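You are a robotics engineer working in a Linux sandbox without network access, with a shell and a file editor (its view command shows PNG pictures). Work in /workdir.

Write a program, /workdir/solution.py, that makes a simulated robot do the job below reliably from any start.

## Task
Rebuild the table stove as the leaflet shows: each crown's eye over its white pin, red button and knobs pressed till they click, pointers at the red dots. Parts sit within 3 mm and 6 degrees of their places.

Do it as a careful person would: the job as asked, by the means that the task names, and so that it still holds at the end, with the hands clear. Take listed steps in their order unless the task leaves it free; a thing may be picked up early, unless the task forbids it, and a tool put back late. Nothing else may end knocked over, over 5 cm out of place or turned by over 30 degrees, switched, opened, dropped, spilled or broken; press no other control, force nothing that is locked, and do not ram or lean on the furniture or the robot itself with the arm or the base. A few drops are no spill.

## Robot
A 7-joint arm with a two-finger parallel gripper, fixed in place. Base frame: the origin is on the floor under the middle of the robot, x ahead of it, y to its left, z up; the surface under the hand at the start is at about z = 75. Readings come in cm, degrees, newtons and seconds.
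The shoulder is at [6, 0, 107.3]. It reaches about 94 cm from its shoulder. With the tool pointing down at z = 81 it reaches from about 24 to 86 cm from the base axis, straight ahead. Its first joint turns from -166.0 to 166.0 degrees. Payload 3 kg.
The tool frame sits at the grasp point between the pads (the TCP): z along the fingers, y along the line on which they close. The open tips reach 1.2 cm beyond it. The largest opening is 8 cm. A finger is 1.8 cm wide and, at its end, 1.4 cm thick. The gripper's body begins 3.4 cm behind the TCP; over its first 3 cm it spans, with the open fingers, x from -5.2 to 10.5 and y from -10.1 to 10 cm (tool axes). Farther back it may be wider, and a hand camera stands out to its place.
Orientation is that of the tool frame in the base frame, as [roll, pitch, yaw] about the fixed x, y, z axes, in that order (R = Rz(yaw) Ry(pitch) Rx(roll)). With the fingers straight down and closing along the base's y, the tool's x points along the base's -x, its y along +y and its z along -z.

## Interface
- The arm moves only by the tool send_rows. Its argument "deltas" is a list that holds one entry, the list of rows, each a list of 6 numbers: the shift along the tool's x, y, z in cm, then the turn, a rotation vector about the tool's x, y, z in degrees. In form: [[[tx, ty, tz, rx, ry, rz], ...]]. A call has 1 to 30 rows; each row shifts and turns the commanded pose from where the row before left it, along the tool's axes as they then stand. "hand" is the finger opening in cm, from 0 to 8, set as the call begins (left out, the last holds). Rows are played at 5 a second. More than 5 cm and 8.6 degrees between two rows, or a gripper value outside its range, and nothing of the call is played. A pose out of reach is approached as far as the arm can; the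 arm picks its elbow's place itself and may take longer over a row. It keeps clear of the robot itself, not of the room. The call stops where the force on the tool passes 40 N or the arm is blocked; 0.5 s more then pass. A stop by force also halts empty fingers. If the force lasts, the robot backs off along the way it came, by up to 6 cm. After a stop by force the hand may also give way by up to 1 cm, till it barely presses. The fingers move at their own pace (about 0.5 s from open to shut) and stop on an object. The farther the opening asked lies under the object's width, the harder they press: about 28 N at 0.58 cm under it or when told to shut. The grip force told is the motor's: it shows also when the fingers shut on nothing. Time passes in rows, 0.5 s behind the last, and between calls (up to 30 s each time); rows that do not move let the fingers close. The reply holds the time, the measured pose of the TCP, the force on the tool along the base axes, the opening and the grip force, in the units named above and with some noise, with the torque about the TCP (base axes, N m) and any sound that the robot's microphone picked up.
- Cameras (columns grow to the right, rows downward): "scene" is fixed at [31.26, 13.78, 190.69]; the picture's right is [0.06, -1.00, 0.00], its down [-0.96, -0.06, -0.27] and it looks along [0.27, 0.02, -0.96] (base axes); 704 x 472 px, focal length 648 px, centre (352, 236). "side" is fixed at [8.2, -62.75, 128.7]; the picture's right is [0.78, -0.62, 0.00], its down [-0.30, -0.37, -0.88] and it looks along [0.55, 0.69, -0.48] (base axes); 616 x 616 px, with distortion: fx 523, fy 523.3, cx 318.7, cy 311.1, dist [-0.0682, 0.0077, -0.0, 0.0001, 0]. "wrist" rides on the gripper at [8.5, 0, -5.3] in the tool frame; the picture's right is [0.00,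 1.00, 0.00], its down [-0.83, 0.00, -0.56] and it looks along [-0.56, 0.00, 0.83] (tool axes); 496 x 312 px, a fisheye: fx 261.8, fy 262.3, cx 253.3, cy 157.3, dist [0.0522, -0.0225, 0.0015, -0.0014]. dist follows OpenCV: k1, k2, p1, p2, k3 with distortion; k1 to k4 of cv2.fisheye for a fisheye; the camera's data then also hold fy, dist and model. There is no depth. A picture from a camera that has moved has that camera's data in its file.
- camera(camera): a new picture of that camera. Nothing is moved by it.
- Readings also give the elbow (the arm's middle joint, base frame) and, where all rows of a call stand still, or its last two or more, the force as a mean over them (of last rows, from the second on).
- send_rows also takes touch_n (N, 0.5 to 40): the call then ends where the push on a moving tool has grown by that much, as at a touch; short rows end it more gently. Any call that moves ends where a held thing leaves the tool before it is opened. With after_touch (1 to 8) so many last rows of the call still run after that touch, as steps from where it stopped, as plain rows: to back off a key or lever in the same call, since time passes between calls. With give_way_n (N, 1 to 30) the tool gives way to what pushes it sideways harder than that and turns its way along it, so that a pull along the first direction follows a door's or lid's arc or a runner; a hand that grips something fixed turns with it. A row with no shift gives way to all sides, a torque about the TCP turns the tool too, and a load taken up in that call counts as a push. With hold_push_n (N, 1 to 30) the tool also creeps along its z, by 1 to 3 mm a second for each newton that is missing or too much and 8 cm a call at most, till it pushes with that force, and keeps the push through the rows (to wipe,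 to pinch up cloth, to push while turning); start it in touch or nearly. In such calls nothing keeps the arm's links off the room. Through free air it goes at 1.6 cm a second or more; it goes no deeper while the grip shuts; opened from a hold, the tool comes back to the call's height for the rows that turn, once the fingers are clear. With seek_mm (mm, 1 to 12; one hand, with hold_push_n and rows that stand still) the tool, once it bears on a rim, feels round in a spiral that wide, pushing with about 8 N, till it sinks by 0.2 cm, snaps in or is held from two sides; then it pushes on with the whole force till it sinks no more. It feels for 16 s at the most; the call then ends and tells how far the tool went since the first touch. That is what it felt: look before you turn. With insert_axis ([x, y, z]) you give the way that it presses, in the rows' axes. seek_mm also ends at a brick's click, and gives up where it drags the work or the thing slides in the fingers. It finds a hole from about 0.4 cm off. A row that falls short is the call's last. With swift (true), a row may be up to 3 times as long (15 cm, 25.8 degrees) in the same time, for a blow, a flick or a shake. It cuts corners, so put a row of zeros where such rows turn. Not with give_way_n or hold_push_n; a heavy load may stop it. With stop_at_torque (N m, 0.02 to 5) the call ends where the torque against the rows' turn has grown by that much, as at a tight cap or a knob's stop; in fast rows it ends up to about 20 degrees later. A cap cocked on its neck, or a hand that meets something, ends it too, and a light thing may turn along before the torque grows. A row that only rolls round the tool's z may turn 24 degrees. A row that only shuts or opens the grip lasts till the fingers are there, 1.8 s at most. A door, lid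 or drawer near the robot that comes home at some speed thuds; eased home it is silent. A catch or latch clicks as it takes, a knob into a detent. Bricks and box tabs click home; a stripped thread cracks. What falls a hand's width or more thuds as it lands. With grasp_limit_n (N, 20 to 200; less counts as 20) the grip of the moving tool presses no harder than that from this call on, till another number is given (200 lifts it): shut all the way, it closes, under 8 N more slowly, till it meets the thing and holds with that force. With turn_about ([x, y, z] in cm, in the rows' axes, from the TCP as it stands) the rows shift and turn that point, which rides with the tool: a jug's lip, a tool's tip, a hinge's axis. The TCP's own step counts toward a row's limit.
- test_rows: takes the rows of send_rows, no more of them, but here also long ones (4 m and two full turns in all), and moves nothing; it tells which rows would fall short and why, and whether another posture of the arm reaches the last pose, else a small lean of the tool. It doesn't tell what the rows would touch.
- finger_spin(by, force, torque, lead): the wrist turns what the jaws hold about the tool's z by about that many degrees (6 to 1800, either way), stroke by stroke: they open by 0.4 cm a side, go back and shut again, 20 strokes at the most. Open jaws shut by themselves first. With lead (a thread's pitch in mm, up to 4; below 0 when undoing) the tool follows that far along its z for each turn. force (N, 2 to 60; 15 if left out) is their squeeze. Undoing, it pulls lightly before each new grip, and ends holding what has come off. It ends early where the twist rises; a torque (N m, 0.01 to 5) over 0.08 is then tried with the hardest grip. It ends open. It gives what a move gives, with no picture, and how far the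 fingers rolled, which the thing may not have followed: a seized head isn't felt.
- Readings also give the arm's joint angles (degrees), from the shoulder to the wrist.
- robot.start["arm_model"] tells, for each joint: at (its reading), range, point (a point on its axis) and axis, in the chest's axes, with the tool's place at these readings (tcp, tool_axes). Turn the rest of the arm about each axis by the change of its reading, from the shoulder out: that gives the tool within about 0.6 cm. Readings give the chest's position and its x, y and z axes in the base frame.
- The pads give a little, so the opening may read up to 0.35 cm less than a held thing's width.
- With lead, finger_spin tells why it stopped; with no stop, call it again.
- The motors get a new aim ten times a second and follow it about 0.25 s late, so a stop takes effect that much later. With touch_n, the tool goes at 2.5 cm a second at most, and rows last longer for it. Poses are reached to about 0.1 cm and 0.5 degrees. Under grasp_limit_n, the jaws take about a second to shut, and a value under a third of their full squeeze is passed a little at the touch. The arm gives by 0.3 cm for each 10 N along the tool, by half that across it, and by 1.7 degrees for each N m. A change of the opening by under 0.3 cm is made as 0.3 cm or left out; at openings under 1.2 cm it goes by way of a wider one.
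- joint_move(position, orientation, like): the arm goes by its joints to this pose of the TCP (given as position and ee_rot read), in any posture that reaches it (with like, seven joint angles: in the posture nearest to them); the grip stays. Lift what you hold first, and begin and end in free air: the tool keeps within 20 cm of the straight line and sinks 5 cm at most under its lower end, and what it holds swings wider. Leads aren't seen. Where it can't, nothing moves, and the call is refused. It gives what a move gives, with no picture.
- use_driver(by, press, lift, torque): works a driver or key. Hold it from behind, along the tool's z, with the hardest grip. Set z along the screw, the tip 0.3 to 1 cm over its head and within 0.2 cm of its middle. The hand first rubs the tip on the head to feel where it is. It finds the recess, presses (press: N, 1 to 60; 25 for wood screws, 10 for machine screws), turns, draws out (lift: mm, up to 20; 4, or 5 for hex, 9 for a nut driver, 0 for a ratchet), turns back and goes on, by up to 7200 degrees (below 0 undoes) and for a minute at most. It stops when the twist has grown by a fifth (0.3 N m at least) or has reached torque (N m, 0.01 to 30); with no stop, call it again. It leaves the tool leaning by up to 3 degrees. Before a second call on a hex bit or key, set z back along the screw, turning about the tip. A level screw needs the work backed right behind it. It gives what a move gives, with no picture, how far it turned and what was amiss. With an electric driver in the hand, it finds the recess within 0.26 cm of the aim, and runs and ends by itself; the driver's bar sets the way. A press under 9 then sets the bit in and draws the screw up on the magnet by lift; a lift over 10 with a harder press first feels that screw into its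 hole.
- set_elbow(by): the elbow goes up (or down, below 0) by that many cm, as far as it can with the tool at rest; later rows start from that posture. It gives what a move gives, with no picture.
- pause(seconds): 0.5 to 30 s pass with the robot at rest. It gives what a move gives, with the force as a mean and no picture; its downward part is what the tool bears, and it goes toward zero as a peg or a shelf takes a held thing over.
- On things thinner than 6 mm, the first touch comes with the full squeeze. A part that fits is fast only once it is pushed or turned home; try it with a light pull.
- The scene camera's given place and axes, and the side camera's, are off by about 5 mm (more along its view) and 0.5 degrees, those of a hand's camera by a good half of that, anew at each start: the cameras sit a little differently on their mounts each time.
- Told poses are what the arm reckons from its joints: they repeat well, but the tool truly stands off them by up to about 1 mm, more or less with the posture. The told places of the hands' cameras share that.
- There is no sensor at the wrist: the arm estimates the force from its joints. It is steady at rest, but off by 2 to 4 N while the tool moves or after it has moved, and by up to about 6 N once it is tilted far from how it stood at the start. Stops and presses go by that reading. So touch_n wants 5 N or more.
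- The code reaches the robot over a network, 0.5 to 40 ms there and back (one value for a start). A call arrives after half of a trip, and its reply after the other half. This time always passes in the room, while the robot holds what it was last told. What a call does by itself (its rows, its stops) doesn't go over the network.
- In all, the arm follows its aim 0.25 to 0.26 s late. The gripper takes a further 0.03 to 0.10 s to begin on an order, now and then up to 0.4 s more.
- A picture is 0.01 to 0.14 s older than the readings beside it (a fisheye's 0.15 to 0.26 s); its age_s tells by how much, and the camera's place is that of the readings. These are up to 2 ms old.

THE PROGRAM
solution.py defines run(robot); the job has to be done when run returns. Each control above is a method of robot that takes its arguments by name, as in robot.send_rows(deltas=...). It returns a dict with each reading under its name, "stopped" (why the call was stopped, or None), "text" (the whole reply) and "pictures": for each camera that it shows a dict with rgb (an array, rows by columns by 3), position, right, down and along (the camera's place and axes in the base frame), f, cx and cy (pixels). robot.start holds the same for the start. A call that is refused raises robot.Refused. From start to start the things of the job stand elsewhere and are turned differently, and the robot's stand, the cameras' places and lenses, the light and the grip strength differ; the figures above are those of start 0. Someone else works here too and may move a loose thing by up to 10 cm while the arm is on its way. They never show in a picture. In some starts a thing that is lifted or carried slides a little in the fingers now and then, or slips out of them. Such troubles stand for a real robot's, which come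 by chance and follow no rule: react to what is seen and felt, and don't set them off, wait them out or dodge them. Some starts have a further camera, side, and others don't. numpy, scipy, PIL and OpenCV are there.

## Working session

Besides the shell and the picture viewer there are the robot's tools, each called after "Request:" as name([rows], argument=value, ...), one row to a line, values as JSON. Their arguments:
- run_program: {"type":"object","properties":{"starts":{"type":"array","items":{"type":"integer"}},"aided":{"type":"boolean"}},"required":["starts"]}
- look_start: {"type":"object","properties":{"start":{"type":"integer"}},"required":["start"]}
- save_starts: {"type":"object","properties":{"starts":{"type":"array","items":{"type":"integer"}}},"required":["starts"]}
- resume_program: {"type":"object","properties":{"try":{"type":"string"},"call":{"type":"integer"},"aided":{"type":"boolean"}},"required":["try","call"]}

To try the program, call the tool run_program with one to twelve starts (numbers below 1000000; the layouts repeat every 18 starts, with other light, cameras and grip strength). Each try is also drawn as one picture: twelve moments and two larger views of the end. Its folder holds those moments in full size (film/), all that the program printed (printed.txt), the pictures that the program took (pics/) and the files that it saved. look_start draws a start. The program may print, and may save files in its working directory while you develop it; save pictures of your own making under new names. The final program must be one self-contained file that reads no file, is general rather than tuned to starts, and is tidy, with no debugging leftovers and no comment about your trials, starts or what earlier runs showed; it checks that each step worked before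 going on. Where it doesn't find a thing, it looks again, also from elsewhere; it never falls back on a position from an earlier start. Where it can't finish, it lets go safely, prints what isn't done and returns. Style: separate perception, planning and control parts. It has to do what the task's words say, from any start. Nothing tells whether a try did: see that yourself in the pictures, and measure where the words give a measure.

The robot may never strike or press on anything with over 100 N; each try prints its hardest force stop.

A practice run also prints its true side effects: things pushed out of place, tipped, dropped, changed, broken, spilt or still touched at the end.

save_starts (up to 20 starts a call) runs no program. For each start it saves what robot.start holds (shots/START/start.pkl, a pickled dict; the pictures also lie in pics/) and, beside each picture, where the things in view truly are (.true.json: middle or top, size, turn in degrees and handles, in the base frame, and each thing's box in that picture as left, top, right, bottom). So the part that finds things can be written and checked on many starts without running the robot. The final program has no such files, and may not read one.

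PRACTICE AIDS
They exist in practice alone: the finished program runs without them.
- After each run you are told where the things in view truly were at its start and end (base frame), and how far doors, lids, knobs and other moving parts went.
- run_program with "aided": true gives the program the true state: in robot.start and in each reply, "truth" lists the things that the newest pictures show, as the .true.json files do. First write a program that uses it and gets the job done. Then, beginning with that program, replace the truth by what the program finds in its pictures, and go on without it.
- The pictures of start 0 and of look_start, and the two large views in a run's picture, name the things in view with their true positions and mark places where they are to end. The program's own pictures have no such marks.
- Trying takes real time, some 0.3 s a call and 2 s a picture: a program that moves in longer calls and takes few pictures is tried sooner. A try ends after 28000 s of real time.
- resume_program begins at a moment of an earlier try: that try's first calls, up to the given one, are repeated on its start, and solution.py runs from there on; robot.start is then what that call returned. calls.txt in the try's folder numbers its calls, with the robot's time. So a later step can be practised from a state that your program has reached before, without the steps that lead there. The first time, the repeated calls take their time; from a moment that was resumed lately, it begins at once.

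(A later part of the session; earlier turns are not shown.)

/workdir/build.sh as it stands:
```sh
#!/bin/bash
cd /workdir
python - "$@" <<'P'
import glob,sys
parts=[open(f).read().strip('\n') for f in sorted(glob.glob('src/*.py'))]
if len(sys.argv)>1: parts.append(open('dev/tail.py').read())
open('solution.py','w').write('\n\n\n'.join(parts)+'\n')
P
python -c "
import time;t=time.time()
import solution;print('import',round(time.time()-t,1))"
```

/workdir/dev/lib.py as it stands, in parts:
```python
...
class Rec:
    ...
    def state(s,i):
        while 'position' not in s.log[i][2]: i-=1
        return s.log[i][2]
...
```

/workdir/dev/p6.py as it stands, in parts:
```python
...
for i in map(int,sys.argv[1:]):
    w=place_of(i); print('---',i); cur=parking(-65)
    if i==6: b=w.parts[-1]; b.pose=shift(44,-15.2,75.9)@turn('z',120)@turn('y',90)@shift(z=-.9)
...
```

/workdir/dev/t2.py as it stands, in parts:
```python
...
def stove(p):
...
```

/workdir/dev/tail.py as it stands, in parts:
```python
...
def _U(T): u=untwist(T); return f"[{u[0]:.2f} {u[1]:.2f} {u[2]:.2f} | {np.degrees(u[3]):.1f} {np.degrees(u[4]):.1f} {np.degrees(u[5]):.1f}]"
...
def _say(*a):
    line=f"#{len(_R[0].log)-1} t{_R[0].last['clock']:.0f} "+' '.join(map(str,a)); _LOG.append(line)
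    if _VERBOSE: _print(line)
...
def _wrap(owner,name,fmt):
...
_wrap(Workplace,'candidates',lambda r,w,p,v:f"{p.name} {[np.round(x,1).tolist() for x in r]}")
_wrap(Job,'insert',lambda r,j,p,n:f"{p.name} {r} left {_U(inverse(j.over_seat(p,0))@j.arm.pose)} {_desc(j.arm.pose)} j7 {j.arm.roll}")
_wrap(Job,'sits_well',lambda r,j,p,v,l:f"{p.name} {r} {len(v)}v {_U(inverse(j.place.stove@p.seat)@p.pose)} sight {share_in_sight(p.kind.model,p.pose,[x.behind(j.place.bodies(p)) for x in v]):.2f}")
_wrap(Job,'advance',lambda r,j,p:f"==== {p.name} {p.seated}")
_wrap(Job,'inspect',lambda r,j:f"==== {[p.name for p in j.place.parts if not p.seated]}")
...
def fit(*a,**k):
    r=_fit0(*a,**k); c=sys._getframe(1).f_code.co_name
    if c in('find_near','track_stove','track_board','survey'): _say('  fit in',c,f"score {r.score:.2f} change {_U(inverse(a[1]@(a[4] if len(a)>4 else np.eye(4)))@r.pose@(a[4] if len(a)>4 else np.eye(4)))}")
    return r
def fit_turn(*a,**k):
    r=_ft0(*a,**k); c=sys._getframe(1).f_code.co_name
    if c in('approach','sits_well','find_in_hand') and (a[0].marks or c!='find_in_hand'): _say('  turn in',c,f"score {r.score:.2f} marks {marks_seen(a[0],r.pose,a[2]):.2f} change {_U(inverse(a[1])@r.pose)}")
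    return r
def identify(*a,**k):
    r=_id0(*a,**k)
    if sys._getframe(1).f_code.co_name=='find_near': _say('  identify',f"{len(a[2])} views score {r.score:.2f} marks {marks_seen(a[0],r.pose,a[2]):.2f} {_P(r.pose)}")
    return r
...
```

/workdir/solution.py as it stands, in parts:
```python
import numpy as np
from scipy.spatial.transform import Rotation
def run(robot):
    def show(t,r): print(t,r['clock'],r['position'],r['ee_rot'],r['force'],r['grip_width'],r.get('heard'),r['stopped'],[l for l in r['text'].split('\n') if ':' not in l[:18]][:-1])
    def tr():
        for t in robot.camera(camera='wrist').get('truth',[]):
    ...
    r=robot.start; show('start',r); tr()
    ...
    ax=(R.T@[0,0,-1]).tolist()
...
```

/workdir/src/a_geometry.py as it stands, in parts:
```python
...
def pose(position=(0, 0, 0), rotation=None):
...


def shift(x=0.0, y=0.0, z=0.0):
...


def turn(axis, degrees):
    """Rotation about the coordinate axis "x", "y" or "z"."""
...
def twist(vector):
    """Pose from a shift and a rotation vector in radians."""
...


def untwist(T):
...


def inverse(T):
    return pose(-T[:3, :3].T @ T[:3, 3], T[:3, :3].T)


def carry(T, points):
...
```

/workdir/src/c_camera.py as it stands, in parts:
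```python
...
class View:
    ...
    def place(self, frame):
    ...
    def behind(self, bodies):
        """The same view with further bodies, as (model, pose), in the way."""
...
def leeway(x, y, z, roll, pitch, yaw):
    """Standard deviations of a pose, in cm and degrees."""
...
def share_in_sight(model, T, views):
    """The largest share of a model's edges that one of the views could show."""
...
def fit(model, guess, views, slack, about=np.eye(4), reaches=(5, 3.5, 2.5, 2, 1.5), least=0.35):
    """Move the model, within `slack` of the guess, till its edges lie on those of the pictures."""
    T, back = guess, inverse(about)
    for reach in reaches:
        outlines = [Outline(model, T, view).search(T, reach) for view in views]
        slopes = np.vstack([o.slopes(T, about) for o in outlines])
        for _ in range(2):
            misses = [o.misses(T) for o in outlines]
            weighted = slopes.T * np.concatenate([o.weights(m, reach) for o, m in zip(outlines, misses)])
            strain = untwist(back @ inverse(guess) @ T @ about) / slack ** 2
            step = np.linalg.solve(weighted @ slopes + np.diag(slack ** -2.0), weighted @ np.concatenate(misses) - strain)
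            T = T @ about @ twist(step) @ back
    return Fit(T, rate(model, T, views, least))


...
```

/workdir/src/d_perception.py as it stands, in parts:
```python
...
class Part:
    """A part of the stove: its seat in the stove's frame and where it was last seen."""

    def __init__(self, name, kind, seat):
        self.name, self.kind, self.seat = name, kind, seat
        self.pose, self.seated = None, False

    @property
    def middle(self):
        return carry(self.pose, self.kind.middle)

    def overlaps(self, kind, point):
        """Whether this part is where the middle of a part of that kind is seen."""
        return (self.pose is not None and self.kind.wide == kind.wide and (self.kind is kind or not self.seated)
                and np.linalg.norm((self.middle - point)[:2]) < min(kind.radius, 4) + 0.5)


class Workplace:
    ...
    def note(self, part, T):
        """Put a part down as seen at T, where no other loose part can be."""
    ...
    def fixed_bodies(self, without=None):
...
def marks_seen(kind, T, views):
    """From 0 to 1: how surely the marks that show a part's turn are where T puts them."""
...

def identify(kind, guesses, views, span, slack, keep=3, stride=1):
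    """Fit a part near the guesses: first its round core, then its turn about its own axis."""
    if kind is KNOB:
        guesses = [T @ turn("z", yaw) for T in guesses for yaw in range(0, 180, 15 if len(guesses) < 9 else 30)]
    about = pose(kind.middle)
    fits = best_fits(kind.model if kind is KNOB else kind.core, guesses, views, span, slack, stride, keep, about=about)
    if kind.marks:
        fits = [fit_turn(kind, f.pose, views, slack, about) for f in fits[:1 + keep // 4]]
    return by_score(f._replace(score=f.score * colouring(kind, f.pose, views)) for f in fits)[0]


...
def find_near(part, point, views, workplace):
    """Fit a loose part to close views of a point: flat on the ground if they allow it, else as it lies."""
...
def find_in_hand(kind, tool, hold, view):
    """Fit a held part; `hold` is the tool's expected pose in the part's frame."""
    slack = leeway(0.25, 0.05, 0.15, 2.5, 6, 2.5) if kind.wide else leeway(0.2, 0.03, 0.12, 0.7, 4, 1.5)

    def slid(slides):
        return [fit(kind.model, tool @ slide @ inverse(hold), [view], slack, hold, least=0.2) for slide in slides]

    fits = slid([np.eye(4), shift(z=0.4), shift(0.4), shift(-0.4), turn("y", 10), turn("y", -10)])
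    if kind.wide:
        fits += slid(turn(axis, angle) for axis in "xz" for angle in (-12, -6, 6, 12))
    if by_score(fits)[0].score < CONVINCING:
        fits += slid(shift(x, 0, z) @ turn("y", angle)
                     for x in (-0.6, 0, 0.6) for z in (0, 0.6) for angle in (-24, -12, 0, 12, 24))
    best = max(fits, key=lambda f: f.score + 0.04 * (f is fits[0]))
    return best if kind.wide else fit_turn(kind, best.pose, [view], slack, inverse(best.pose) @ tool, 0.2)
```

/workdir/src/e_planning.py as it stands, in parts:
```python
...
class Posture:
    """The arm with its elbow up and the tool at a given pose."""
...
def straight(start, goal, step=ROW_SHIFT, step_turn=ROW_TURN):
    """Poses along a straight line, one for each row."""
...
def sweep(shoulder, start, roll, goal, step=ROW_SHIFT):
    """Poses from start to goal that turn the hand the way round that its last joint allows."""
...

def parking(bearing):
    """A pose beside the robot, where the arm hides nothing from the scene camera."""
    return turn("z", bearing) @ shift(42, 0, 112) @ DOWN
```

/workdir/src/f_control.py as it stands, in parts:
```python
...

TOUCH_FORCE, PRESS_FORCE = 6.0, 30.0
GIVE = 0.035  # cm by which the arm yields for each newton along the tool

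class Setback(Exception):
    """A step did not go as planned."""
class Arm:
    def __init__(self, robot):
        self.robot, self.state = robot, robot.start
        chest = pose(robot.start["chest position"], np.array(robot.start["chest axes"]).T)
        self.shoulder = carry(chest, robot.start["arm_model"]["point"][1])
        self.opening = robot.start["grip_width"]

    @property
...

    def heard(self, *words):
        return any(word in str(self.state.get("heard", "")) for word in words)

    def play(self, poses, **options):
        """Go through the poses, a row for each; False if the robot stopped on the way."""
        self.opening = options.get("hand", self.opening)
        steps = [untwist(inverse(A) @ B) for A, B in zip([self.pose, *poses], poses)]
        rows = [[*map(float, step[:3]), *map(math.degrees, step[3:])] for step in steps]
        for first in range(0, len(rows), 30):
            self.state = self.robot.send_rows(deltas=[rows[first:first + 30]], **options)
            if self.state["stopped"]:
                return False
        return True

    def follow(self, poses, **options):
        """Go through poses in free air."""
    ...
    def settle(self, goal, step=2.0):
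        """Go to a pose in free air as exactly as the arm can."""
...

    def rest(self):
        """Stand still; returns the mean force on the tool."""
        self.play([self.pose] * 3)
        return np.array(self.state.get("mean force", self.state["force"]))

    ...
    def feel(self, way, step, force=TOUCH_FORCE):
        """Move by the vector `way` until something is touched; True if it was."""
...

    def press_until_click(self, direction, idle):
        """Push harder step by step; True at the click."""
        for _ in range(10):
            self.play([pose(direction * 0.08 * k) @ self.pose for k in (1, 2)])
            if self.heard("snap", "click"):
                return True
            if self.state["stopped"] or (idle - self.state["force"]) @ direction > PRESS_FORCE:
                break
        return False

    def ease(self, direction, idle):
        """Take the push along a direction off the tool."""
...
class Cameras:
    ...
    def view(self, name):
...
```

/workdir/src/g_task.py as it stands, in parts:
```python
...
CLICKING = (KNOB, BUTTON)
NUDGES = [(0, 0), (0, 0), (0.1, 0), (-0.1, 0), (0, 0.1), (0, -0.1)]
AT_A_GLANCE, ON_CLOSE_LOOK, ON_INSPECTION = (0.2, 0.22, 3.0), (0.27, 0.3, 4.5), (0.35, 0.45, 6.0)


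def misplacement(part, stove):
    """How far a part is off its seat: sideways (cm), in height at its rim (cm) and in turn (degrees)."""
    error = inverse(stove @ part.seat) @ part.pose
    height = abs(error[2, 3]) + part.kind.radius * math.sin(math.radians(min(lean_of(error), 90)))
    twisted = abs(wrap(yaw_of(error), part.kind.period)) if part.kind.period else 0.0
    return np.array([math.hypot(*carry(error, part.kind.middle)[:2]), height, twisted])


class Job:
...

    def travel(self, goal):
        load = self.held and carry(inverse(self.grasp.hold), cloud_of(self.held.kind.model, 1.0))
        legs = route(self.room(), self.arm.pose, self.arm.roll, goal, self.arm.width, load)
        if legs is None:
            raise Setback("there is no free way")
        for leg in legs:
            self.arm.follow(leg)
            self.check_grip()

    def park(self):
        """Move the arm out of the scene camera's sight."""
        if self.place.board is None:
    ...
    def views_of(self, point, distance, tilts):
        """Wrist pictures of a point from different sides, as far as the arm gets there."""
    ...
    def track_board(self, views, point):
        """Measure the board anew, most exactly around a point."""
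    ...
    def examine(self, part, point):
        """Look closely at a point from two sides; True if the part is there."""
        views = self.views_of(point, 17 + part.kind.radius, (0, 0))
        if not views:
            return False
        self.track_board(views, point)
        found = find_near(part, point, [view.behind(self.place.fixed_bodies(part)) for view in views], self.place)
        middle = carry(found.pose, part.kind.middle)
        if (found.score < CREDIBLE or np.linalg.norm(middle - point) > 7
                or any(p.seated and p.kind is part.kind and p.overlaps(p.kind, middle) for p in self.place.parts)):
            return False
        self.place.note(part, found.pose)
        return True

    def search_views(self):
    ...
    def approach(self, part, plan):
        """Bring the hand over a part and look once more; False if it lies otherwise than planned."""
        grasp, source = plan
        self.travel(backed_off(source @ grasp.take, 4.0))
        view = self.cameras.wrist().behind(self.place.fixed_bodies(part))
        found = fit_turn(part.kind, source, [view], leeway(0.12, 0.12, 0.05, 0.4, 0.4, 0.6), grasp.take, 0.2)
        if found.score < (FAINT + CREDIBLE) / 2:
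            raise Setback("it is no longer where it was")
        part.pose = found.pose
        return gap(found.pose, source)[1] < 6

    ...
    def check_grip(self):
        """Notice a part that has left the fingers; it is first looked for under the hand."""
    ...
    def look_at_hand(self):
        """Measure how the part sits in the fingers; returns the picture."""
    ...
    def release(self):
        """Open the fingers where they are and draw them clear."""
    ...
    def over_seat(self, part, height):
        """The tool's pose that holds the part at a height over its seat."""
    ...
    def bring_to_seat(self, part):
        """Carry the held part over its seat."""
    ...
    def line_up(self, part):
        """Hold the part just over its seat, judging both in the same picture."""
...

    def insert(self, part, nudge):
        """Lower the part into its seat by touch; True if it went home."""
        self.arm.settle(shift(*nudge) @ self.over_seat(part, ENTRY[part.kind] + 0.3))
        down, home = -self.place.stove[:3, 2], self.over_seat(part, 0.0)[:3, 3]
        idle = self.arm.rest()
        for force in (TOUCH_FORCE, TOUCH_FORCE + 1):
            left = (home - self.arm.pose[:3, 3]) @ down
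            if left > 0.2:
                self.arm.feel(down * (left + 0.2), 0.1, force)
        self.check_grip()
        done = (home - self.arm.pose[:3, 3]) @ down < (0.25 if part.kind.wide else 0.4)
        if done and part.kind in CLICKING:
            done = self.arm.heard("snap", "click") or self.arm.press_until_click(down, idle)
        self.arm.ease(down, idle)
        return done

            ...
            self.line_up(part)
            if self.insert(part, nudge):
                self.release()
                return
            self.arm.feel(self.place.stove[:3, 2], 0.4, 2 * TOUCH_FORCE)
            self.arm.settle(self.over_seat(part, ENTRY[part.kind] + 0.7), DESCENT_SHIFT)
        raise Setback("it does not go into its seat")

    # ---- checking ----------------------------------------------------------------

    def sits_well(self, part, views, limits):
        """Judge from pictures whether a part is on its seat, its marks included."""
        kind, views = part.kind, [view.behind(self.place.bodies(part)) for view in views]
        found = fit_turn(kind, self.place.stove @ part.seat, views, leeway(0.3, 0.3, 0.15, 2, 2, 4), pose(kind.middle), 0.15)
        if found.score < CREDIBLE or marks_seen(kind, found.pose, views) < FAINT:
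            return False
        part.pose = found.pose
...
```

Request:
resume_program(try="023_start10", call=440, aided=true)

```text
start 10: the program ran to its end; ended at 624 s after 3 calls; force stops 0; side effects: stove knob small is still touched; picture: runs/026_start10/film.png
truly, at the start (base frame, cm): cream table stove middle [67.7, 16.0, 80.0], turned -90.0 degrees; steel drip ring middle [61.5, 51.0, 76.9], turned -90.0 degrees; large brass crown middle [82.4, 39.4, 77.2], turned -115.0 degrees; large black burner lid middle [73.2, 39.6, 76.9], turned -90.0 degrees; round pan support middle [78.5, 51.2, 78.5], turned -100.0 degrees; steel drip ring middle [53.2, -19.0, 76.8], turned 95.0 degrees; small brass crown middle [83.6, -11.1, 77.2], turned 63.0 degrees; small black burner lid middle [75.7, -9.8, 76.9], turned 15.0 degrees; round pan support middle [77.0, -27.5, 78.0], turned 101.0 degrees; black stove knob middle [65.5, 39.6, 77.4], turned -60.0 degrees; black stove knob middle [64.4, -12.0, 77.4], turned -47.0 degrees; red spark button middle [48.8, -8.1, 75.9], turned 102.0 degrees
truly, at the end (base frame, cm): cream table stove middle [67.7, 16.0, 80.0], turned -90.0 degrees; steel drip ring middle [70.1, 24.9, 82.4], turned -161.0 degrees; large brass crown middle [70.6, 24.8, 83.2], turned -90.0 degrees; large black burner lid middle [70.1, 24.8, 84.3], turned -49.0 degrees; round pan support middle [70.2, 24.9, 84.0], turned 0.0 degrees; steel drip ring middle [70.1, 7.1, 82.4], turned 72.0 degrees; small brass crown middle [70.7, 7.2, 83.2], turned -90.0 degrees; small black burner lid middle [70.3, 7.2, 84.3], turned 121.0 degrees; round pan support middle [70.0, 7.2, 84.0], turned -90.0 degrees; black stove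 knob middle [58.4, 24.8, 83.0], turned -90.0 degrees; black stove knob middle [58.4, 7.2, 83.1], turned -90.0 degrees; red spark button middle [48.8, -8.1, 75.9], turned 102.0 degrees; grey stove board middle [70.7, 16.0, 75.6], turned -90.0 degrees; table stove leaflet middle [98.5, 16.0, 88.3], turned -90.0 degrees
start 621.6 [58.33, 7.24, 85.81] [179.8, 2.6, -179.9] [-0.3, -0.4, 1.1] 1.19 None stopped in row 5: the force on the tool changed by as much as was asked; the commanded pose now lies on the row's line, as far along as the tool got []
    cream table stove [67.7, 16.0, 80.0] None -90.0
    black stove knob [58.4, 24.8, 83.0] None -90.0
    black stove knob [58.4, 7.2, 84.2] None -90.0
    red spark button [48.8, -8.1, 75.9] None 102.0
    table stove leaflet [98.5, 16.0, 88.3] None -90.0
seek 624.4 [58.29, 7.26, 84.76] [179.7, 2.8, -179.8] [0.4, -0.2, 3.0] 1.19 None stopped in row 3: it sank and bears again, or is held from two sides; the commanded pose is now the measured one ["joints allow a turn about the tool's z of: [150.0, -260.0]"]
clock: 624.4
position: [58.29, 7.26, 84.76]
ee_rot: [179.7, 2.8, -179.8]
force: [0.4, -0.2, 3.0]
mean force: [-1.26, 0.01, 6.63]
ft_torque: [-0.14, -0.01, 0.03]
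grip_width: 1.19
finger_force: 40.1
joint angles: [18.2, 18.0, -9.6, 133.9, 6.6, 25.7, 3.0]
elbow: [23.11, 4.2, 134.8]
joints allow a turn about the tool's z of: [150.0, -260.0]
the tool went since the first touch: [-0.06, 0.0, -1.07]
chest position: [0.01, -0.01, 107.31]
chest axes: [[1.0, 0.0, 0.0], [0.0, 1.0, 0.0], [0.0, 0.0, 1.0]]
stopped in row 3: it sank and bears again, or is held from two sides; the commanded pose is now the measured one
    cream table stove [67.7, 16.0, 80.0] None -90.0
    black stove knob [58.4, 24.8, 83.0] None -90.0
    black stove knob [58.4, 7.2, 83.1] None -90.0
    red spark button [48.8, -8.1, 75.9] None 102.0
    table stove leaflet [98.5, 16.0, 88.3] None -90.0
```

Request:
resume_program(try="023_start12", call=512, aided=true)

```text
start 12: the program ran to its end; ended at 706 s after 3 calls; force stops 0; side effects: stove spark is still touched; picture: runs/027_start12/film.png
truly, at the start (base frame, cm): cream table stove middle [62.7, 21.0, 80.0], turned -90.0 degrees; steel drip ring middle [56.5, 56.0, 76.9], turned -90.0 degrees; large brass crown middle [77.4, 44.4, 77.2], turned -115.0 degrees; large black burner lid middle [68.2, 44.6, 76.9], turned -90.0 degrees; round pan support middle [73.5, 56.2, 78.5], turned -100.0 degrees; steel drip ring middle [48.9, -16.9, 76.9], turned 178.0 degrees; small brass crown middle [77.4, -2.4, 77.2], turned -65.0 degrees; small black burner lid middle [66.3, -1.3, 76.9], turned -87.0 degrees; round pan support middle [71.5, -21.3, 78.0], turned 96.0 degrees; black stove knob middle [60.5, 44.6, 77.4], turned -60.0 degrees; black stove knob middle [60.5, -2.6, 77.4], turned -120.0 degrees; red spark button middle [43.7, -6.1, 75.9], turned 2.0 degrees
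truly, at the end (base frame, cm): cream table stove middle [62.7, 21.0, 80.0], turned -90.0 degrees; steel drip ring middle [65.1, 29.9, 82.4], turned -160.0 degrees; large brass crown middle [65.7, 29.8, 83.2], turned -90.0 degrees; large black burner lid middle [65.1, 29.9, 84.3], turned 139.0 degrees; round pan support middle [65.2, 29.8, 84.0], turned 0.0 degrees; steel drip ring middle [65.2, 12.2, 82.4], turned -161.0 degrees; small brass crown middle [65.7, 12.3, 83.2], turned -90.0 degrees; small black burner lid middle [65.1, 12.3, 84.3], turned 133.0 degrees; round pan support middle [65.0, 12.2, 84.0], turned 0.0 degrees; black stove knob middle [53.4, 29.8, 83.0], turned -90.0 degrees; black stove knob middle [53.4, 12.2, 83.0], turned -90.0 degrees; red spark button middle [53.5, 21.0, 82.6], turned 5.0 degrees; grey stove board middle [65.7, 21.0, 75.6], turned -90.0 degrees; table stove leaflet middle [93.5, 21.0, 88.3], turned -90.0 degrees
start 703.4 [53.89, 20.94, 84.21] [179.3, -15.5, -179.2] [-0.6, 0.3, 0.6] 1.7 None stopped in row 5: the force on the tool changed by as much as was asked; the commanded pose now lies on the row's line, as far along as the tool got []
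    cream table stove [62.7, 21.0, 80.0] None -90.0
    black stove knob [53.4, 29.8, 83.0] None -90.0
    black stove knob [53.4, 12.2, 83.0] None -90.0
    red spark button [53.5, 21.0, 83.4] None 5.0
    table stove leaflet [93.5, 21.0, 88.3] None -90.0
seek 706.3 [53.8, 20.98, 83.43] [179.7, -14.9, -179.3] [-0.5, -0.5, 1.0] 1.7 snap stopped in row 3: it sank and bears again, or is held from two sides; the commanded pose is now the measured one ["joints allow a turn about the tool's z of: [130.0, -270.0]"]
clock: 706.3
position: [53.8, 20.98, 83.43]
ee_rot: [179.7, -14.9, -179.3]
force: [-0.5, -0.5, 1.0]
mean force: [-2.62, -0.6, 6.52]
ft_torque: [0.02, -0.14, 0.12]
grip_width: 1.7
finger_force: 43.3
joint angles: [45.2, 26.0, -23.1, 121.6, 20.7, 50.2, 6.8]
elbow: [22.88, 12.39, 132.41]
joints allow a turn about the tool's z of: [130.0, -270.0]
the tool went since the first touch: [-0.07, 0.03, -0.78]
chest position: [0.02, 0.02, 107.3]
chest axes: [[1.0, 0.0, 0.0], [0.0, 1.0, 0.0], [0.0, 0.0, 1.0]]
heard: snap
stopped in row 3: it sank and bears again, or is held from two sides; the commanded pose is now the measured one
    cream table stove [62.7, 21.0, 80.0] None -90.0
    black stove knob [53.4, 29.8, 83.0] None -90.0
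    black stove knob [53.4, 12.2, 83.0] None -90.0
    red spark button [53.5, 21.0, 82.6] None 5.0
    table stove leaflet [93.5, 21.0, 88.3] None -90.0
```

```bash
cd /workdir && cp -r src /tmp/src_v3 && python - <<'E'
import re
def sub(f,a,b,n=1):
    s=open(f).read(); assert s.count(a)>=1,(f,a); open(f,'w').write(s.replace(a,b) if n==0 else s.replace(a,b,n))
A,C,D,E,F,G=[f'src/{x}.py' for x in ('a_geometry','c_camera','d_perception','e_planning','f_control','g_task')]
sub(A,'''def inverse(T):''','''def rigid(T):
    """The pose without the rounding errors that long products gather."""
    return twist(untwist(T))


def inverse(T):''')
sub(C,'''    T, back = guess, inverse(about)
''','''    guess, about = rigid(guess), rigid(about)
    T, back = guess, inverse(about)
''')
sub(C,'''            step = np.linalg.solve(weighted @ slopes + np.diag(slack ** -2.0), weighted @ np.concatenate(misses) - strain)
            T = T @ about @ twist(step) @ back
''','''            pull = weighted @ np.concatenate(misses) - strain
            T = T @ about @ twist(np.linalg.solve(weighted @ slopes + np.diag(slack ** -2.0), pull)) @ back
''')
sub(D,'''def identify(kind''','''def refit(kind, T, views, slack, about):
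    """Fit a known part again; its turn is only doubted where its marks should show and don't."""
    found = fit(kind.model, T, views, slack, about, least=0.2)
    if (marks_seen(kind, found.pose, views) < FAINT
            and share_in_sight(kind.marks, found.pose, [view.behind([(kind.core, found.pose)]) for view in views]) > 0.6):
        turned = fit_turn(kind, T, views, slack, about, 0.2)
        if marks_seen(kind, turned.pose, views) > CREDIBLE:
            return turned
    return found


def identify(kind''')
sub(D,'''best if kind.wide else fit_turn(kind, best.pose, [view], slack, inverse(best.pose) @ tool, 0.2)''','''best if kind.wide else refit(kind, best.pose, [view], slack, inverse(best.pose) @ tool)''')
sub(G,'''fit_turn(part.kind, source, [view], leeway(0.12, 0.12, 0.05, 0.4, 0.4, 0.6), grasp.take, 0.2)''','''refit(part.kind, source, [view], leeway(0.12, 0.12, 0.05, 0.4, 0.4, 0.6), grasp.take)''')
sub(G,'''        """Look closely at a point from two sides; True if the part is there."""
        views = self.views_of(point, 17 + part.kind.radius, (0, 0))
        if not views:
            return False
        self.track_board(views, point)
        found = find_near(part, point, [view.behind(self.place.fixed_bodies(part)) for view in views], self.place)
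        middle = carry(found.pose, part.kind.middle)
        if (found.score < CREDIBLE or np.linalg.norm(middle - point) > 7
                or any(p.seated and p.kind is part.kind and p.overlaps(p.kind, middle) for p in self.place.parts)):
            return False
        self.place.note(part, found.pose)
        return True
''','''        """Look closely at a point, from further sides if the part's turn is in doubt; True if it is there."""
        kind, views = part.kind, []
        for tilts in ((0, 0), (-12, -12, -12)):
            views += self.views_of(point, 17 + kind.radius, tilts)
            if not views:
                return False
            self.track_board(views, point)
            masked = [view.behind(self.place.fixed_bodies(part)) for view in views]
            found = find_near(part, point, masked, self.place)
            middle = carry(found.pose, kind.middle)
            if (found.score < CREDIBLE or np.linalg.norm(middle - point) > 7
                    or any(p.seated and p.kind is kind and p.overlaps(kind, middle) for p in self.place.parts)):
                return False
            self.place.note(part, found.pose)
            if marks_seen(kind, found.pose, masked) > CREDIBLE:
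                break
            point = middle
        return True
''')
# posture
sub(E,'''def parking(bearing):
    """A pose beside the robot, where the arm hides nothing from the scene camera."""
    return turn("z", bearing) @ shift(42, 0, 112) @ DOWN''','''def drawn_in(bearing, roll=0.0):
    """A pose high and near to the robot, clear of everything on the table."""
    return turn("z", bearing) @ shift(44, 0, 112) @ turn("z", -roll) @ DOWN''')
sub(G,'parking(','drawn_in(',0)
sub(F,'''    @property
    def heading(self):''','''    @property
    def elbow_drift(self):
        return abs(self.state["joint angles"][2])

    @property
    def heading(self):''')
sub(F,'''    def rest(self):''','''    def rise_to(self, level):
        """Go straight up as far towards a level as the arm gets."""
        if self.pose[2, 3] < level - 0.5:
            self.play(straight(self.pose, shift(z=level - self.pose[2, 3]) @ self.pose, CARRY_SHIFT))

    def draw_in(self, bearing):
        """Go by the joints to a pose near the robot, with the elbow straight over the arm."""
        roll = float(np.clip(self.roll, *np.add(ROLL_LIMITS, (30, -30))))
        goal = drawn_in(bearing, roll)
        self.rise_to(CLEAR_LEVEL)
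        self.state = self.robot.joint_move(
            position=goal[:3, 3].tolist(), like=[bearing, -30, 0, 142, 0, 68, roll],
            orientation=Rotation.from_matrix(goal[:3, :3]).as_euler("xyz", degrees=True).tolist())
        if gap(self.pose, goal)[0] > 3:
            raise Setback("the arm could not be drawn in")

    def rest(self):''')
sub(F,'''TOUCH_FORCE, PRESS_FORCE = 6.0, 30.0
''','''TOUCH_FORCE, SEEK_FORCE, PRESS_FORCE = 6.0, 10.0, 30.0
CLEAR_LEVEL = TABLE_LEVEL + 23
''')
sub(F,'''    def press_until_click(''','''    def seek(self, direction):
        """Bear on a rim and feel round in a small spiral till the held part sinks in."""
        axis = self.pose[:3, :3].T @ direction
        self.play([self.pose] * 3, hold_push_n=SEEK_FORCE, seek_mm=3.0, insert_axis=axis.tolist())

    def press_until_click(''')
sub(F,'''        self.opening = robot.start["grip_width"]
''','''        self.opening, self.clicks = robot.start["grip_width"], 0
''')
sub(F,'''    def heard(self, *words):
        return any(word in str(self.state.get("heard", "")) for word in words)

''','')
sub(F,'''            if self.state["stopped"]:
                return False
        return True
''','''            self.clicks += any(word in str(self.state.get("heard")) for word in ("snap", "click"))
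            if self.state["stopped"]:
                return False
        return True
''')
sub(F,'''        """Push harder step by step; True at the click."""
        for _ in range(10):
            self.play([pose(direction * 0.08 * k) @ self.pose for k in (1, 2)])
            if self.heard("snap", "click"):
                return True
            if self.state["stopped"] or (idle - self.state["force"]) @ direction > PRESS_FORCE:
                break
        return False
''','''        """Push harder step by step till a click is heard or the force allowed is reached."""
        for _ in range(12):
            if self.clicks or (idle - self.state["force"]) @ direction > PRESS_FORCE:
                break
            self.play([pose(direction * 0.08 * k) @ self.pose for k in (1, 2)])
''')
sub(G,'''    def travel(self, goal):
''','''    def travel(self, goal):
        if self.arm.elbow_drift > (75 if self.held else 48):
            self.arm.draw_in(Posture(self.arm.shoulder, self.arm.pose).bearing)
''')
sub(G,'''            self.arm.follow(leg)
            self.check_grip()
''','''            try:
                self.arm.follow(leg)
            finally:
                self.check_grip()
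''')
sub(G,'''            goal = drawn_in(math.degrees(math.atan2(ahead[1], ahead[0])) + 75 * self.side)
            self.arm.follow(straight(self.arm.pose, shift(z=max(0, 110 - self.arm.pose[2, 3])) @ self.arm.pose))
            self.arm.follow(sweep(self.arm.shoulder, self.arm.pose, self.arm.roll, goal))
''','''            self.arm.draw_in(math.degrees(math.atan2(ahead[1], ahead[0])) + 75 * self.side)
''')
sub(G,'''NUDGES = [(0, 0), (0, 0), (0.1, 0), (-0.1, 0), (0, 0.1), (0, -0.1)]
AT_A_GLANCE, ON_CLOSE_LOOK, ON_INSPECTION = (0.2, 0.22, 3.0), (0.27, 0.3, 4.5), (0.35, 0.45, 6.0)
''','''AT_A_GLANCE, ON_CLOSE_LOOK, ON_INSPECTION = (0.26, 0.28, 3.5), (0.32, 0.38, 5.0), (0.4, 0.6, 6.0)
''')
sub(G,'''in height at its rim (cm) and in turn''','''upwards at its rim (cm) and in turn''')
sub(G,'''    height = abs(error[2, 3]) + part''','''    height = error[2, 3] + part''')
s=open(G).read()
a=s.index('    def insert(self'); b=s.index('    # ---- checking')
s=s[:a]+'''    def insert(self, part):
        """Lower the part into its seat by touch; True if it went home."""
        self.arm.settle(self.over_seat(part, ENTRY[part.kind] + 0.3))
        down, home = -self.place.stove[:3, 2], self.over_seat(part, 0.0)[:3, 3]
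        idle, self.arm.clicks = self.arm.rest(), 0

        def way_left():
            return (home - self.arm.pose[:3, 3]) @ down

        for force in (TOUCH_FORCE, TOUCH_FORCE + 1):
            if way_left() > 0.2:
                self.arm.feel(down * (way_left() + 0.2), 0.1, force)
        self.check_grip()
        if way_left() > 0.4 and not part.kind.wide:
            self.arm.seek(down)
            self.check_grip()
        done = way_left() < (0.33 if part.kind.wide else 0.4)
        if done and part.kind in CLICKING:
            self.arm.press_until_click(down, idle)
            done = self.arm.clicks > 0
        self.arm.ease(down, idle)
        return done

    def seat(self, part):
        self.look_at_hand()
        self.bring_to_seat(part)
        for _ in range(4):
            self.line_up(part)
            if self.insert(part):
                self.release()
                return
            self.arm.feel(self.place.stove[:3, 2], 0.4, 2 * TOUCH_FORCE)
            self.arm.settle(self.over_seat(part, ENTRY[part.kind] + 0.7), DESCENT_SHIFT)
        raise Setback("it does not go into its seat")

'''+s[b:]
open(G,'w').write(s)
T='dev/tail.py'
sub(T,"lambda r,j,p,n:f\"{p.name} {r} left","lambda r,j,p:f\"{p.name} {r} left")
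sub(T,"_wrap(Job,'advance'","_wrap(Arm,'draw_in',lambda r,a,b:f\"{b:.0f} {a.state['joint angles']}\")\n_wrap(Job,'advance'")
sub(T,"if c in('approach','sits_well','find_in_hand') and (a[0].marks or c!='find_in_hand'):","if c in('refit','sits_well') and a[0].marks:")
sub(T,"def identify(*a,**k):","_rf0=refit\ndef refit(*a,**k):\n    r=_rf0(*a,**k)\n    if sys._getframe(1).f_code.co_name=='approach': _say('  refit',f\"score {r.score:.2f} marks {marks_seen(a[0],r.pose,a[2]):.2f} change {_U(inverse(a[1])@r.pose)}\")\n    return r\ndef identify(*a,**k):")
E
./build.sh dev; sed -n '/plan_grasp large crown NONE/,/advance ==== large crown True/p' runs/023_start10/log.txt | cut -c1-170 | head -30; cat dev/p6.py
```

```text
import 1.0
#104 t158 plan_grasp large crown NONE
#104 t158 plan_grasp large crown cost 0.6 [0.37 -0.31 2.25 | 8.4 23.0 -39.4] head -155 lean 24 reach 70.0 bend 31 roll -176
#108 t168   turn in approach score 0.59 marks 0.72 change [0.05 -0.02 0.00 | 0.3 0.3 -0.8]
#114 t176 plan_set_down (50.48 48.81 75.00 yaw 15.0 lean 0.0) head -25 lean 24 reach 61.7 bend 55 roll 49
#123 t195 advance ==== large crown False
#131 t204   fit in track_board score 0.86 change [0.19 -0.23 -0.00 | -0.0 -0.0 0.0]
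#131 t204   identify 2 views score 0.52 marks 0.49 (50.31 48.92 74.97 yaw 17.5 lean 1.2)
#131 t204   fit in find_near score 0.51 change [0.02 -0.00 -0.04 | 0.1 0.2 -0.1]
#131 t204   identify 2 views score 0.53 marks 0.51 (50.30 48.91 74.98 yaw 17.2 lean 1.3)
#131 t204 examine large crown at [50.5 48.8 76. ] -> True (50.33 48.93 74.96 yaw 17.4 lean 0.2)
#131 t204 plan_grasp large crown cost 0.3 [0.00 0.00 2.35 | 0.0 0.0 135.0] head 152 lean 0 reach 58.0 bend 36 roll -105
#135 t212   turn in approach score 0.67 marks 0.56 change [-0.04 0.02 0.03 | 0.1 -0.4 0.1]
#143 t222   turn in find_in_hand score 0.74 marks 0.21 change [0.00 0.00 -0.00 | 0.1 -0.1 0.1]
#143 t222 find_in_hand score 0.74 change [-0.05 -0.04 0.10 | -0.8 -0.5 0.2] width 5.36
#147 t228   turn in find_in_hand score 0.75 marks 0.25 change [-0.01 0.00 -0.01 | -0.0 0.2 -0.5]
#147 t228 find_in_hand score 0.75 change [-0.02 -0.00 -0.64 | 0.1 -0.6 -0.2] width 5.36
#147 t228   fit in track_stove score 0.75 change [-0.02 -0.08 0.03 | 0.1 0.1 -0.0]
#151 t231   turn in find_in_hand score 0.74 marks 0.19 change [0.00 -0.00 0.00 | 0.0 -0.0 0.3]
#151 t231 find_in_hand score 0.74 change [-0.00 0.02 0.02 | -0.1 -0.1 0.7] width 5.36
#151 t231   fit in track_stove score 0.76 change [0.01 -0.00 0.01 | 0.0 0.0 -0.0]
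#154 t237    ! stopped in row 15: the force on the tool changed by as much  None [70.11, 24.9, 85.14] [-1.4, 0.4, 2.4] 5.36 
#154 t237 insert large crown True left [-0.01 0.03 -0.07 | 0.2 -0.1 -0.2] head 44 lean 2 reach 59.6 bend 45 roll -25 j7 -12.4
#159 t242   fit in track_stove score 0.78 change [0.03 0.00 0.00 | -0.1 -0.0 -0.0]
#159 t242   turn in sits_well score 0.54 marks 0.44 change [-0.16 0.18 -0.22 | 1.0 -0.0 -0.4]
#159 t242 sits_well large crown False 1v [-0.16 0.18 -0.22 | 1.0 -0.0 -0.4] sight 1.00
#168 t255   fit in track_stove score 0.73 change [0.00 0.02 -0.01 | 0.1 -0.0 -0.0]
#168 t255   turn in sits_well score 0.52 marks 0.49 change [-0.03 -0.01 0.00 | 0.1 -0.5 0.1]
#168 t255 sits_well large crown True 3v [-0.03 -0.01 0.00 | 0.1 -0.5 0.1] sight 0.98
#168 t255 advance ==== large crown True
exec(open('/workdir/dev/lib.py').read())
sh=np.array([6,0,107.3])
for i in map(int,sys.argv[1:]):
    w=place_of(i); print('---',i); cur=parking(-65)
    if i==6: b=w.parts[-1]; b.pose=shift(44,-15.2,75.9)@turn('z',120)@turn('y',90)@shift(z=-.9)
    for p in w.parts:
        t0=time.time(); room=Room(w,sh,p); plan=plan_grasp(room,p,twins(p.kind,w.stove@p.seat))
        if plan is None:
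            plan=plan_grasp(room,p); print(p.name,'no direct plan; aside:',plan and (round(plan.grasp.cost,1),U(plan.grasp.take@DOWN),desc(sh,plan.source@plan.grasp.take)),round(time.time()-t0,1))
            if plan:
                r=plan_set_down(room,p.kind,plan.grasp,free_spots(w,room,p)[:16:4]); print('    down',P(r),desc(sh,r@plan.grasp.hold),round(time.time()-t0,1))
        else:
            g=plan.grasp; a=backed_off(plan.source@g.take,4); _,goal=plan_release(room,p.kind,twins(p.kind,w.stove@p.seat),g); b=goal@shift(z=ENTRY[p.kind]+2.5)@g.hold
            t1=time.time(); l0=route(Room(w,sh),cur,Posture(sh,cur).roll,a,8); legs=route(room,a,Posture(sh,a).roll,b,g.width,carry(inverse(g.hold),cloud_of(p.kind.model,1.0)))
            mx=max(gap(A,B)[0] for L in legs for A,B in zip(L,L[1:])) if legs else 0
            print(f'{p.name:18s}',l0 and [len(l) for l in l0],legs and [len(l) for l in legs],round(mx,1),legs and round(max(T[2,3] for L in legs for T in L),1),round(t1-t0,1),round(time.time()-t1,2)); cur=b
        p.pose=w.stove@p.seat; p.seated=True
```

Request:
run_program(starts=[6,10,12,14,16,17])

```text
start 6: the program ran to its end; ended at 755 s after 542 calls; force stops 0; side effects: none; picture: runs/028_start6/film.png
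truly, at the start (base frame, cm): cream table stove middle [57.5, 10.8, 80.0], turned 92.0 degrees; steel drip ring middle [56.5, 46.0, 76.9], turned -90.0 degrees; large brass crown middle [77.4, 34.4, 77.2], turned -115.0 degrees; large black burner lid middle [68.2, 34.6, 76.9], turned -90.0 degrees; round pan support middle [73.5, 46.2, 78.5], turned -100.0 degrees; steel drip ring middle [54.1, -29.1, 76.9], turned -57.0 degrees; small brass crown middle [78.5, -15.1, 77.2], turned -2.0 degrees; small black burner lid middle [68.2, -12.6, 76.9], turned -90.0 degrees; round pan support middle [74.5, -28.9, 78.0], turned 169.0 degrees; black stove knob middle [60.5, 34.6, 77.4], turned -60.0 degrees; black stove knob middle [60.6, -14.9, 77.4], turned -31.0 degrees; red spark button middle [44.0, -15.2, 75.9], turned 120.0 degrees; grey stove board middle [65.7, 11.0, 75.6], turned -90.0 degrees
truly, at the end (base frame, cm): cream table stove middle [57.5, 10.8, 80.0], turned 92.0 degrees; steel drip ring middle [54.9, 19.6, 82.4], turned 171.0 degrees; large brass crown middle [54.9, 1.9, 83.2], turned 92.0 degrees; large black burner lid middle [55.4, 1.9, 84.3], turned -135.0 degrees; round pan support middle [54.8, 19.5, 84.0], turned -178.0 degrees; steel drip ring middle [55.3, 1.8, 82.4], turned 10.0 degrees; small brass crown middle [54.2, 19.5, 83.2], turned 92.0 degrees; small black burner lid middle [54.7, 19.5, 84.3], turned 147.0 degrees; round pan support middle [55.3, 2.0, 84.0], turned 2.0 degrees; black stove knob middle [66.5, 19.9, 83.0], turned 92.0 degrees; black stove knob middle [67.1, 2.3, 83.0], turned 93.0 degrees; red spark button middle [66.8, 11.1, 82.6], turned -144.0 degrees
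#326 t457 >>> The right pan support: it does not sit right.
#542 t755 >>> The stove is rebuilt.

start 10: the program ran to its end; ended at 929 s after 617 calls; force stops 0; side effects: none; picture: runs/028_start10/film.png
truly, at the start (base frame, cm): cream table stove middle [67.7, 16.0, 80.0], turned -90.0 degrees; steel drip ring middle [61.5, 51.0, 76.9], turned -90.0 degrees; large brass crown middle [82.4, 39.4, 77.2], turned -115.0 degrees; large black burner lid middle [73.2, 39.6, 76.9], turned -90.0 degrees; round pan support middle [78.5, 51.2, 78.5], turned -100.0 degrees; steel drip ring middle [53.2, -19.0, 76.8], turned 95.0 degrees; small brass crown middle [83.6, -11.1, 77.2], turned 63.0 degrees; small black burner lid middle [75.7, -9.8, 76.9], turned 15.0 degrees; round pan support middle [77.0, -27.5, 78.0], turned 101.0 degrees; black stove knob middle [65.5, 39.6, 77.4], turned -60.0 degrees; black stove knob middle [64.4, -12.0, 77.4], turned -47.0 degrees; red spark button middle [48.8, -8.1, 75.9], turned 102.0 degrees
truly, at the end (base frame, cm): cream table stove middle [67.7, 16.0, 80.0], turned -90.0 degrees; steel drip ring middle [70.0, 24.9, 82.4], turned -170.0 degrees; large brass crown middle [70.7, 24.8, 83.2], turned -90.0 degrees; large black burner lid middle [70.0, 24.8, 84.3], turned 48.0 degrees; round pan support middle [70.1, 24.9, 84.0], turned 0.0 degrees; steel drip ring middle [70.1, 7.1, 82.4], turned 88.0 degrees; small brass crown middle [70.7, 7.2, 83.2], turned -89.0 degrees; small black burner lid middle [70.3, 7.1, 84.3], turned 102.0 degrees; round pan support middle [70.1, 7.3, 84.0], turned -90.0 degrees; black stove knob middle [58.4, 7.2, 83.0], turned -90.0 degrees; black stove knob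 middle [58.4, 24.8, 83.0], turned -90.0 degrees; red spark button middle [58.4, 16.0, 82.6], turned 177.0 degrees
#216 t338 >>> The large lid: it slipped out of the fingers.
#390 t583 >>> The left knob: it is no longer where it was.
#522 t781 >>> The red button: it slipped out of the fingers.
#617 t929 >>> The stove is rebuilt.

start 12: the program ran to its end; ended at 693 s after 481 calls; force stops 0; side effects: none; picture: runs/028_start12/film.png
truly, at the start (base frame, cm): cream table stove middle [62.7, 21.0, 80.0], turned -90.0 degrees; steel drip ring middle [56.5, 56.0, 76.9], turned -90.0 degrees; large brass crown middle [77.4, 44.4, 77.2], turned -115.0 degrees; large black burner lid middle [68.2, 44.6, 76.9], turned -90.0 degrees; round pan support middle [73.5, 56.2, 78.5], turned -100.0 degrees; steel drip ring middle [48.9, -16.9, 76.9], turned 178.0 degrees; small brass crown middle [77.4, -2.4, 77.2], turned -65.0 degrees; small black burner lid middle [66.3, -1.3, 76.9], turned -87.0 degrees; round pan support middle [71.5, -21.3, 78.0], turned 96.0 degrees; black stove knob middle [60.5, 44.6, 77.4], turned -60.0 degrees; black stove knob middle [60.5, -2.6, 77.4], turned -120.0 degrees; red spark button middle [43.7, -6.1, 75.9], turned 2.0 degrees
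truly, at the end (base frame, cm): cream table stove middle [62.7, 21.0, 80.0], turned -90.0 degrees; steel drip ring middle [65.2, 29.9, 82.4], turned -170.0 degrees; large brass crown middle [65.7, 29.7, 83.2], turned -89.0 degrees; large black burner lid middle [65.2, 29.7, 84.3], turned 7.0 degrees; round pan support middle [65.0, 29.8, 84.0], turned 0.0 degrees; steel drip ring middle [65.2, 12.2, 82.4], turned -162.0 degrees; small brass crown middle [65.6, 12.2, 83.2], turned -90.0 degrees; small black burner lid middle [65.2, 12.2, 84.3], turned 15.0 degrees; round pan support middle [65.0, 12.2, 84.0], turned 0.0 degrees; black stove knob middle [53.4, 29.8, 83.0], turned -90.0 degrees; black stove knob middle [53.4, 12.2, 83.0], turned -90.0 degrees; red spark button middle [53.4, 21.0, 82.6], turned 3.0 degrees
#183 t272 >>> The large lid: the fingers did not close on it.
#481 t693 >>> The stove is rebuilt.

start 14: the program ran to its end; ended at 684 s after 474 calls; force stops 0; side effects: none; picture: runs/028_start14/film.png
truly, at the start (base frame, cm): cream table stove middle [55.4, 9.5, 79.4], turned -159.0 degrees; steel drip ring middle [56.5, 46.0, 76.9], turned -90.0 degrees; large brass crown middle [77.4, 34.4, 77.2], turned -115.0 degrees; large black burner lid middle [68.2, 34.6, 76.9], turned -90.0 degrees; round pan support middle [73.5, 46.2, 78.5], turned -100.0 degrees; steel drip ring middle [52.2, -28.4, 76.9], turned -135.0 degrees; small brass crown middle [82.3, -15.0, 77.2], turned -57.0 degrees; small black burner lid middle [68.2, -12.6, 76.9], turned -90.0 degrees; round pan support middle [74.2, -31.0, 78.0], turned 106.0 degrees; black stove knob middle [60.5, 34.6, 77.4], turned -60.0 degrees; black stove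 knob middle [60.5, -12.6, 77.4], turned -120.0 degrees; red spark button middle [53.3, -15.2, 77.1], turned 10.0 degrees; grey stove board middle [65.7, 11.0, 75.6], turned -90.0 degrees
truly, at the end (base frame, cm): cream table stove middle [55.4, 9.5, 79.4], turned -159.0 degrees; steel drip ring middle [64.5, 10.5, 82.2], turned 133.0 degrees; large brass crown middle [64.5, 9.8, 83.0], turned -159.0 degrees; large black burner lid middle [64.3, 10.2, 84.1], turned -27.0 degrees; round pan support middle [64.3, 10.4, 83.8], turned 21.0 degrees; steel drip ring middle [47.9, 4.1, 81.5], turned -83.0 degrees; small brass crown middle [48.1, 3.5, 82.3], turned -158.0 degrees; small black burner lid middle [47.9, 4.0, 83.4], turned -49.0 degrees; round pan support middle [48.0, 4.1, 83.1], turned -159.0 degrees; black stove knob middle [60.2, 21.3, 82.7], turned -158.0 degrees; black stove knob middle [43.8, 15.0, 82.0], turned -158.0 degrees; red spark button middle [52.0, 18.2, 82.0], turned 35.0 degrees
#474 t684 >>> The stove is rebuilt.

start 16: the program ran to its end; ended at 671 s after 468 calls; force stops 0; side effects: none; picture: runs/028_start16/film.png
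truly, at the start (base frame, cm): cream table stove middle [56.3, 15.7, 79.4], turned -15.0 degrees; steel drip ring middle [56.5, 51.0, 76.9], turned -90.0 degrees; large brass crown middle [77.4, 39.4, 77.2], turned -115.0 degrees; large black burner lid middle [68.2, 39.6, 76.9], turned -90.0 degrees; round pan support middle [73.5, 51.2, 78.5], turned -100.0 degrees; steel drip ring middle [49.8, -19.7, 76.9], turned 60.0 degrees; small brass crown middle [78.0, -10.0, 77.2], turned 22.0 degrees; small black burner lid middle [68.2, -7.6, 76.9], turned -90.0 degrees; round pan support middle [73.8, -23.6, 78.5], turned 18.0 degrees; black stove knob middle [59.6, 37.5, 77.4], turned 110.0 degrees; black stove knob middle [57.3, -8.2, 77.4], turned -100.0 degrees; red spark button middle [53.2, -7.6, 77.1], turned -90.0 degrees
truly, at the end (base frame, cm): cream table stove middle [56.3, 15.7, 79.4], turned -15.0 degrees; steel drip ring middle [48.2, 20.4, 81.5], turned 144.0 degrees; large brass crown middle [48.4, 20.8, 82.3], turned -15.0 degrees; large black burner lid middle [48.2, 20.4, 83.4], turned 164.0 degrees; round pan support middle [48.1, 20.4, 83.1], turned 75.0 degrees; steel drip ring middle [65.2, 15.7, 82.2], turned -119.0 degrees; small brass crown middle [65.4, 16.4, 83.0], turned -16.0 degrees; small black burner lid middle [65.1, 16.0, 84.1], turned 140.0 degrees; round pan support middle [65.2, 15.9, 83.8], turned -15.0 degrees; black stove knob middle [45.2, 9.1, 82.0], turned -15.0 degrees; black stove knob middle [62.2, 4.5, 82.7], turned -15.0 degrees; red spark button middle [53.7, 6.8, 82.0], turned -132.0 degrees
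#468 t671 >>> The stove is rebuilt.

start 17: the program ran to its end; ended at 638 s after 459 calls; force stops 0; side effects: none; picture: runs/028_start17/film.png
truly, at the start (base frame, cm): cream table stove middle [62.7, 21.0, 80.0], turned -90.0 degrees; steel drip ring middle [56.5, 56.0, 76.9], turned -90.0 degrees; large brass crown middle [77.4, 44.4, 77.2], turned -115.0 degrees; large black burner lid middle [68.2, 44.6, 76.9], turned -90.0 degrees; round pan support middle [73.5, 56.2, 78.5], turned -100.0 degrees; steel drip ring middle [53.2, -23.4, 76.7], turned 41.0 degrees; small brass crown middle [77.4, -2.4, 77.2], turned -65.0 degrees; small black burner lid middle [68.2, -2.6, 76.9], turned -90.0 degrees; round pan support middle [75.0, -21.6, 78.0], turned 35.0 degrees; black stove knob middle [60.5, 44.6, 77.4], turned -60.0 degrees; black stove knob middle [60.5, -2.6, 77.4], turned -120.0 degrees; red spark button middle [45.9, -11.8, 75.9], turned -49.0 degrees; grey stove board middle [65.7, 21.0, 75.6], turned -90.0 degrees
truly, at the end (base frame, cm): cream table stove middle [62.7, 21.0, 80.0], turned -90.0 degrees; steel drip ring middle [65.1, 29.9, 82.4], turned -162.0 degrees; large brass crown middle [65.7, 29.8, 83.2], turned -89.0 degrees; large black burner lid middle [65.1, 29.8, 84.3], turned 105.0 degrees; round pan support middle [65.1, 29.8, 84.0], turned 1.0 degrees; steel drip ring middle [65.0, 12.2, 82.4], turned -82.0 degrees; small brass crown middle [65.6, 12.2, 83.2], turned -90.0 degrees; small black burner lid middle [65.0, 12.3, 84.3], turned 129.0 degrees; round pan support middle [65.0, 12.2, 84.0], turned -90.0 degrees; black stove knob middle [53.4, 29.8, 83.0], turned -90.0 degrees;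 black stove knob middle [53.4, 12.2, 83.0], turned -91.0 degrees; red spark button middle [53.4, 21.0, 82.6], turned -28.0 degrees
#459 t638 >>> The stove is rebuilt.
```

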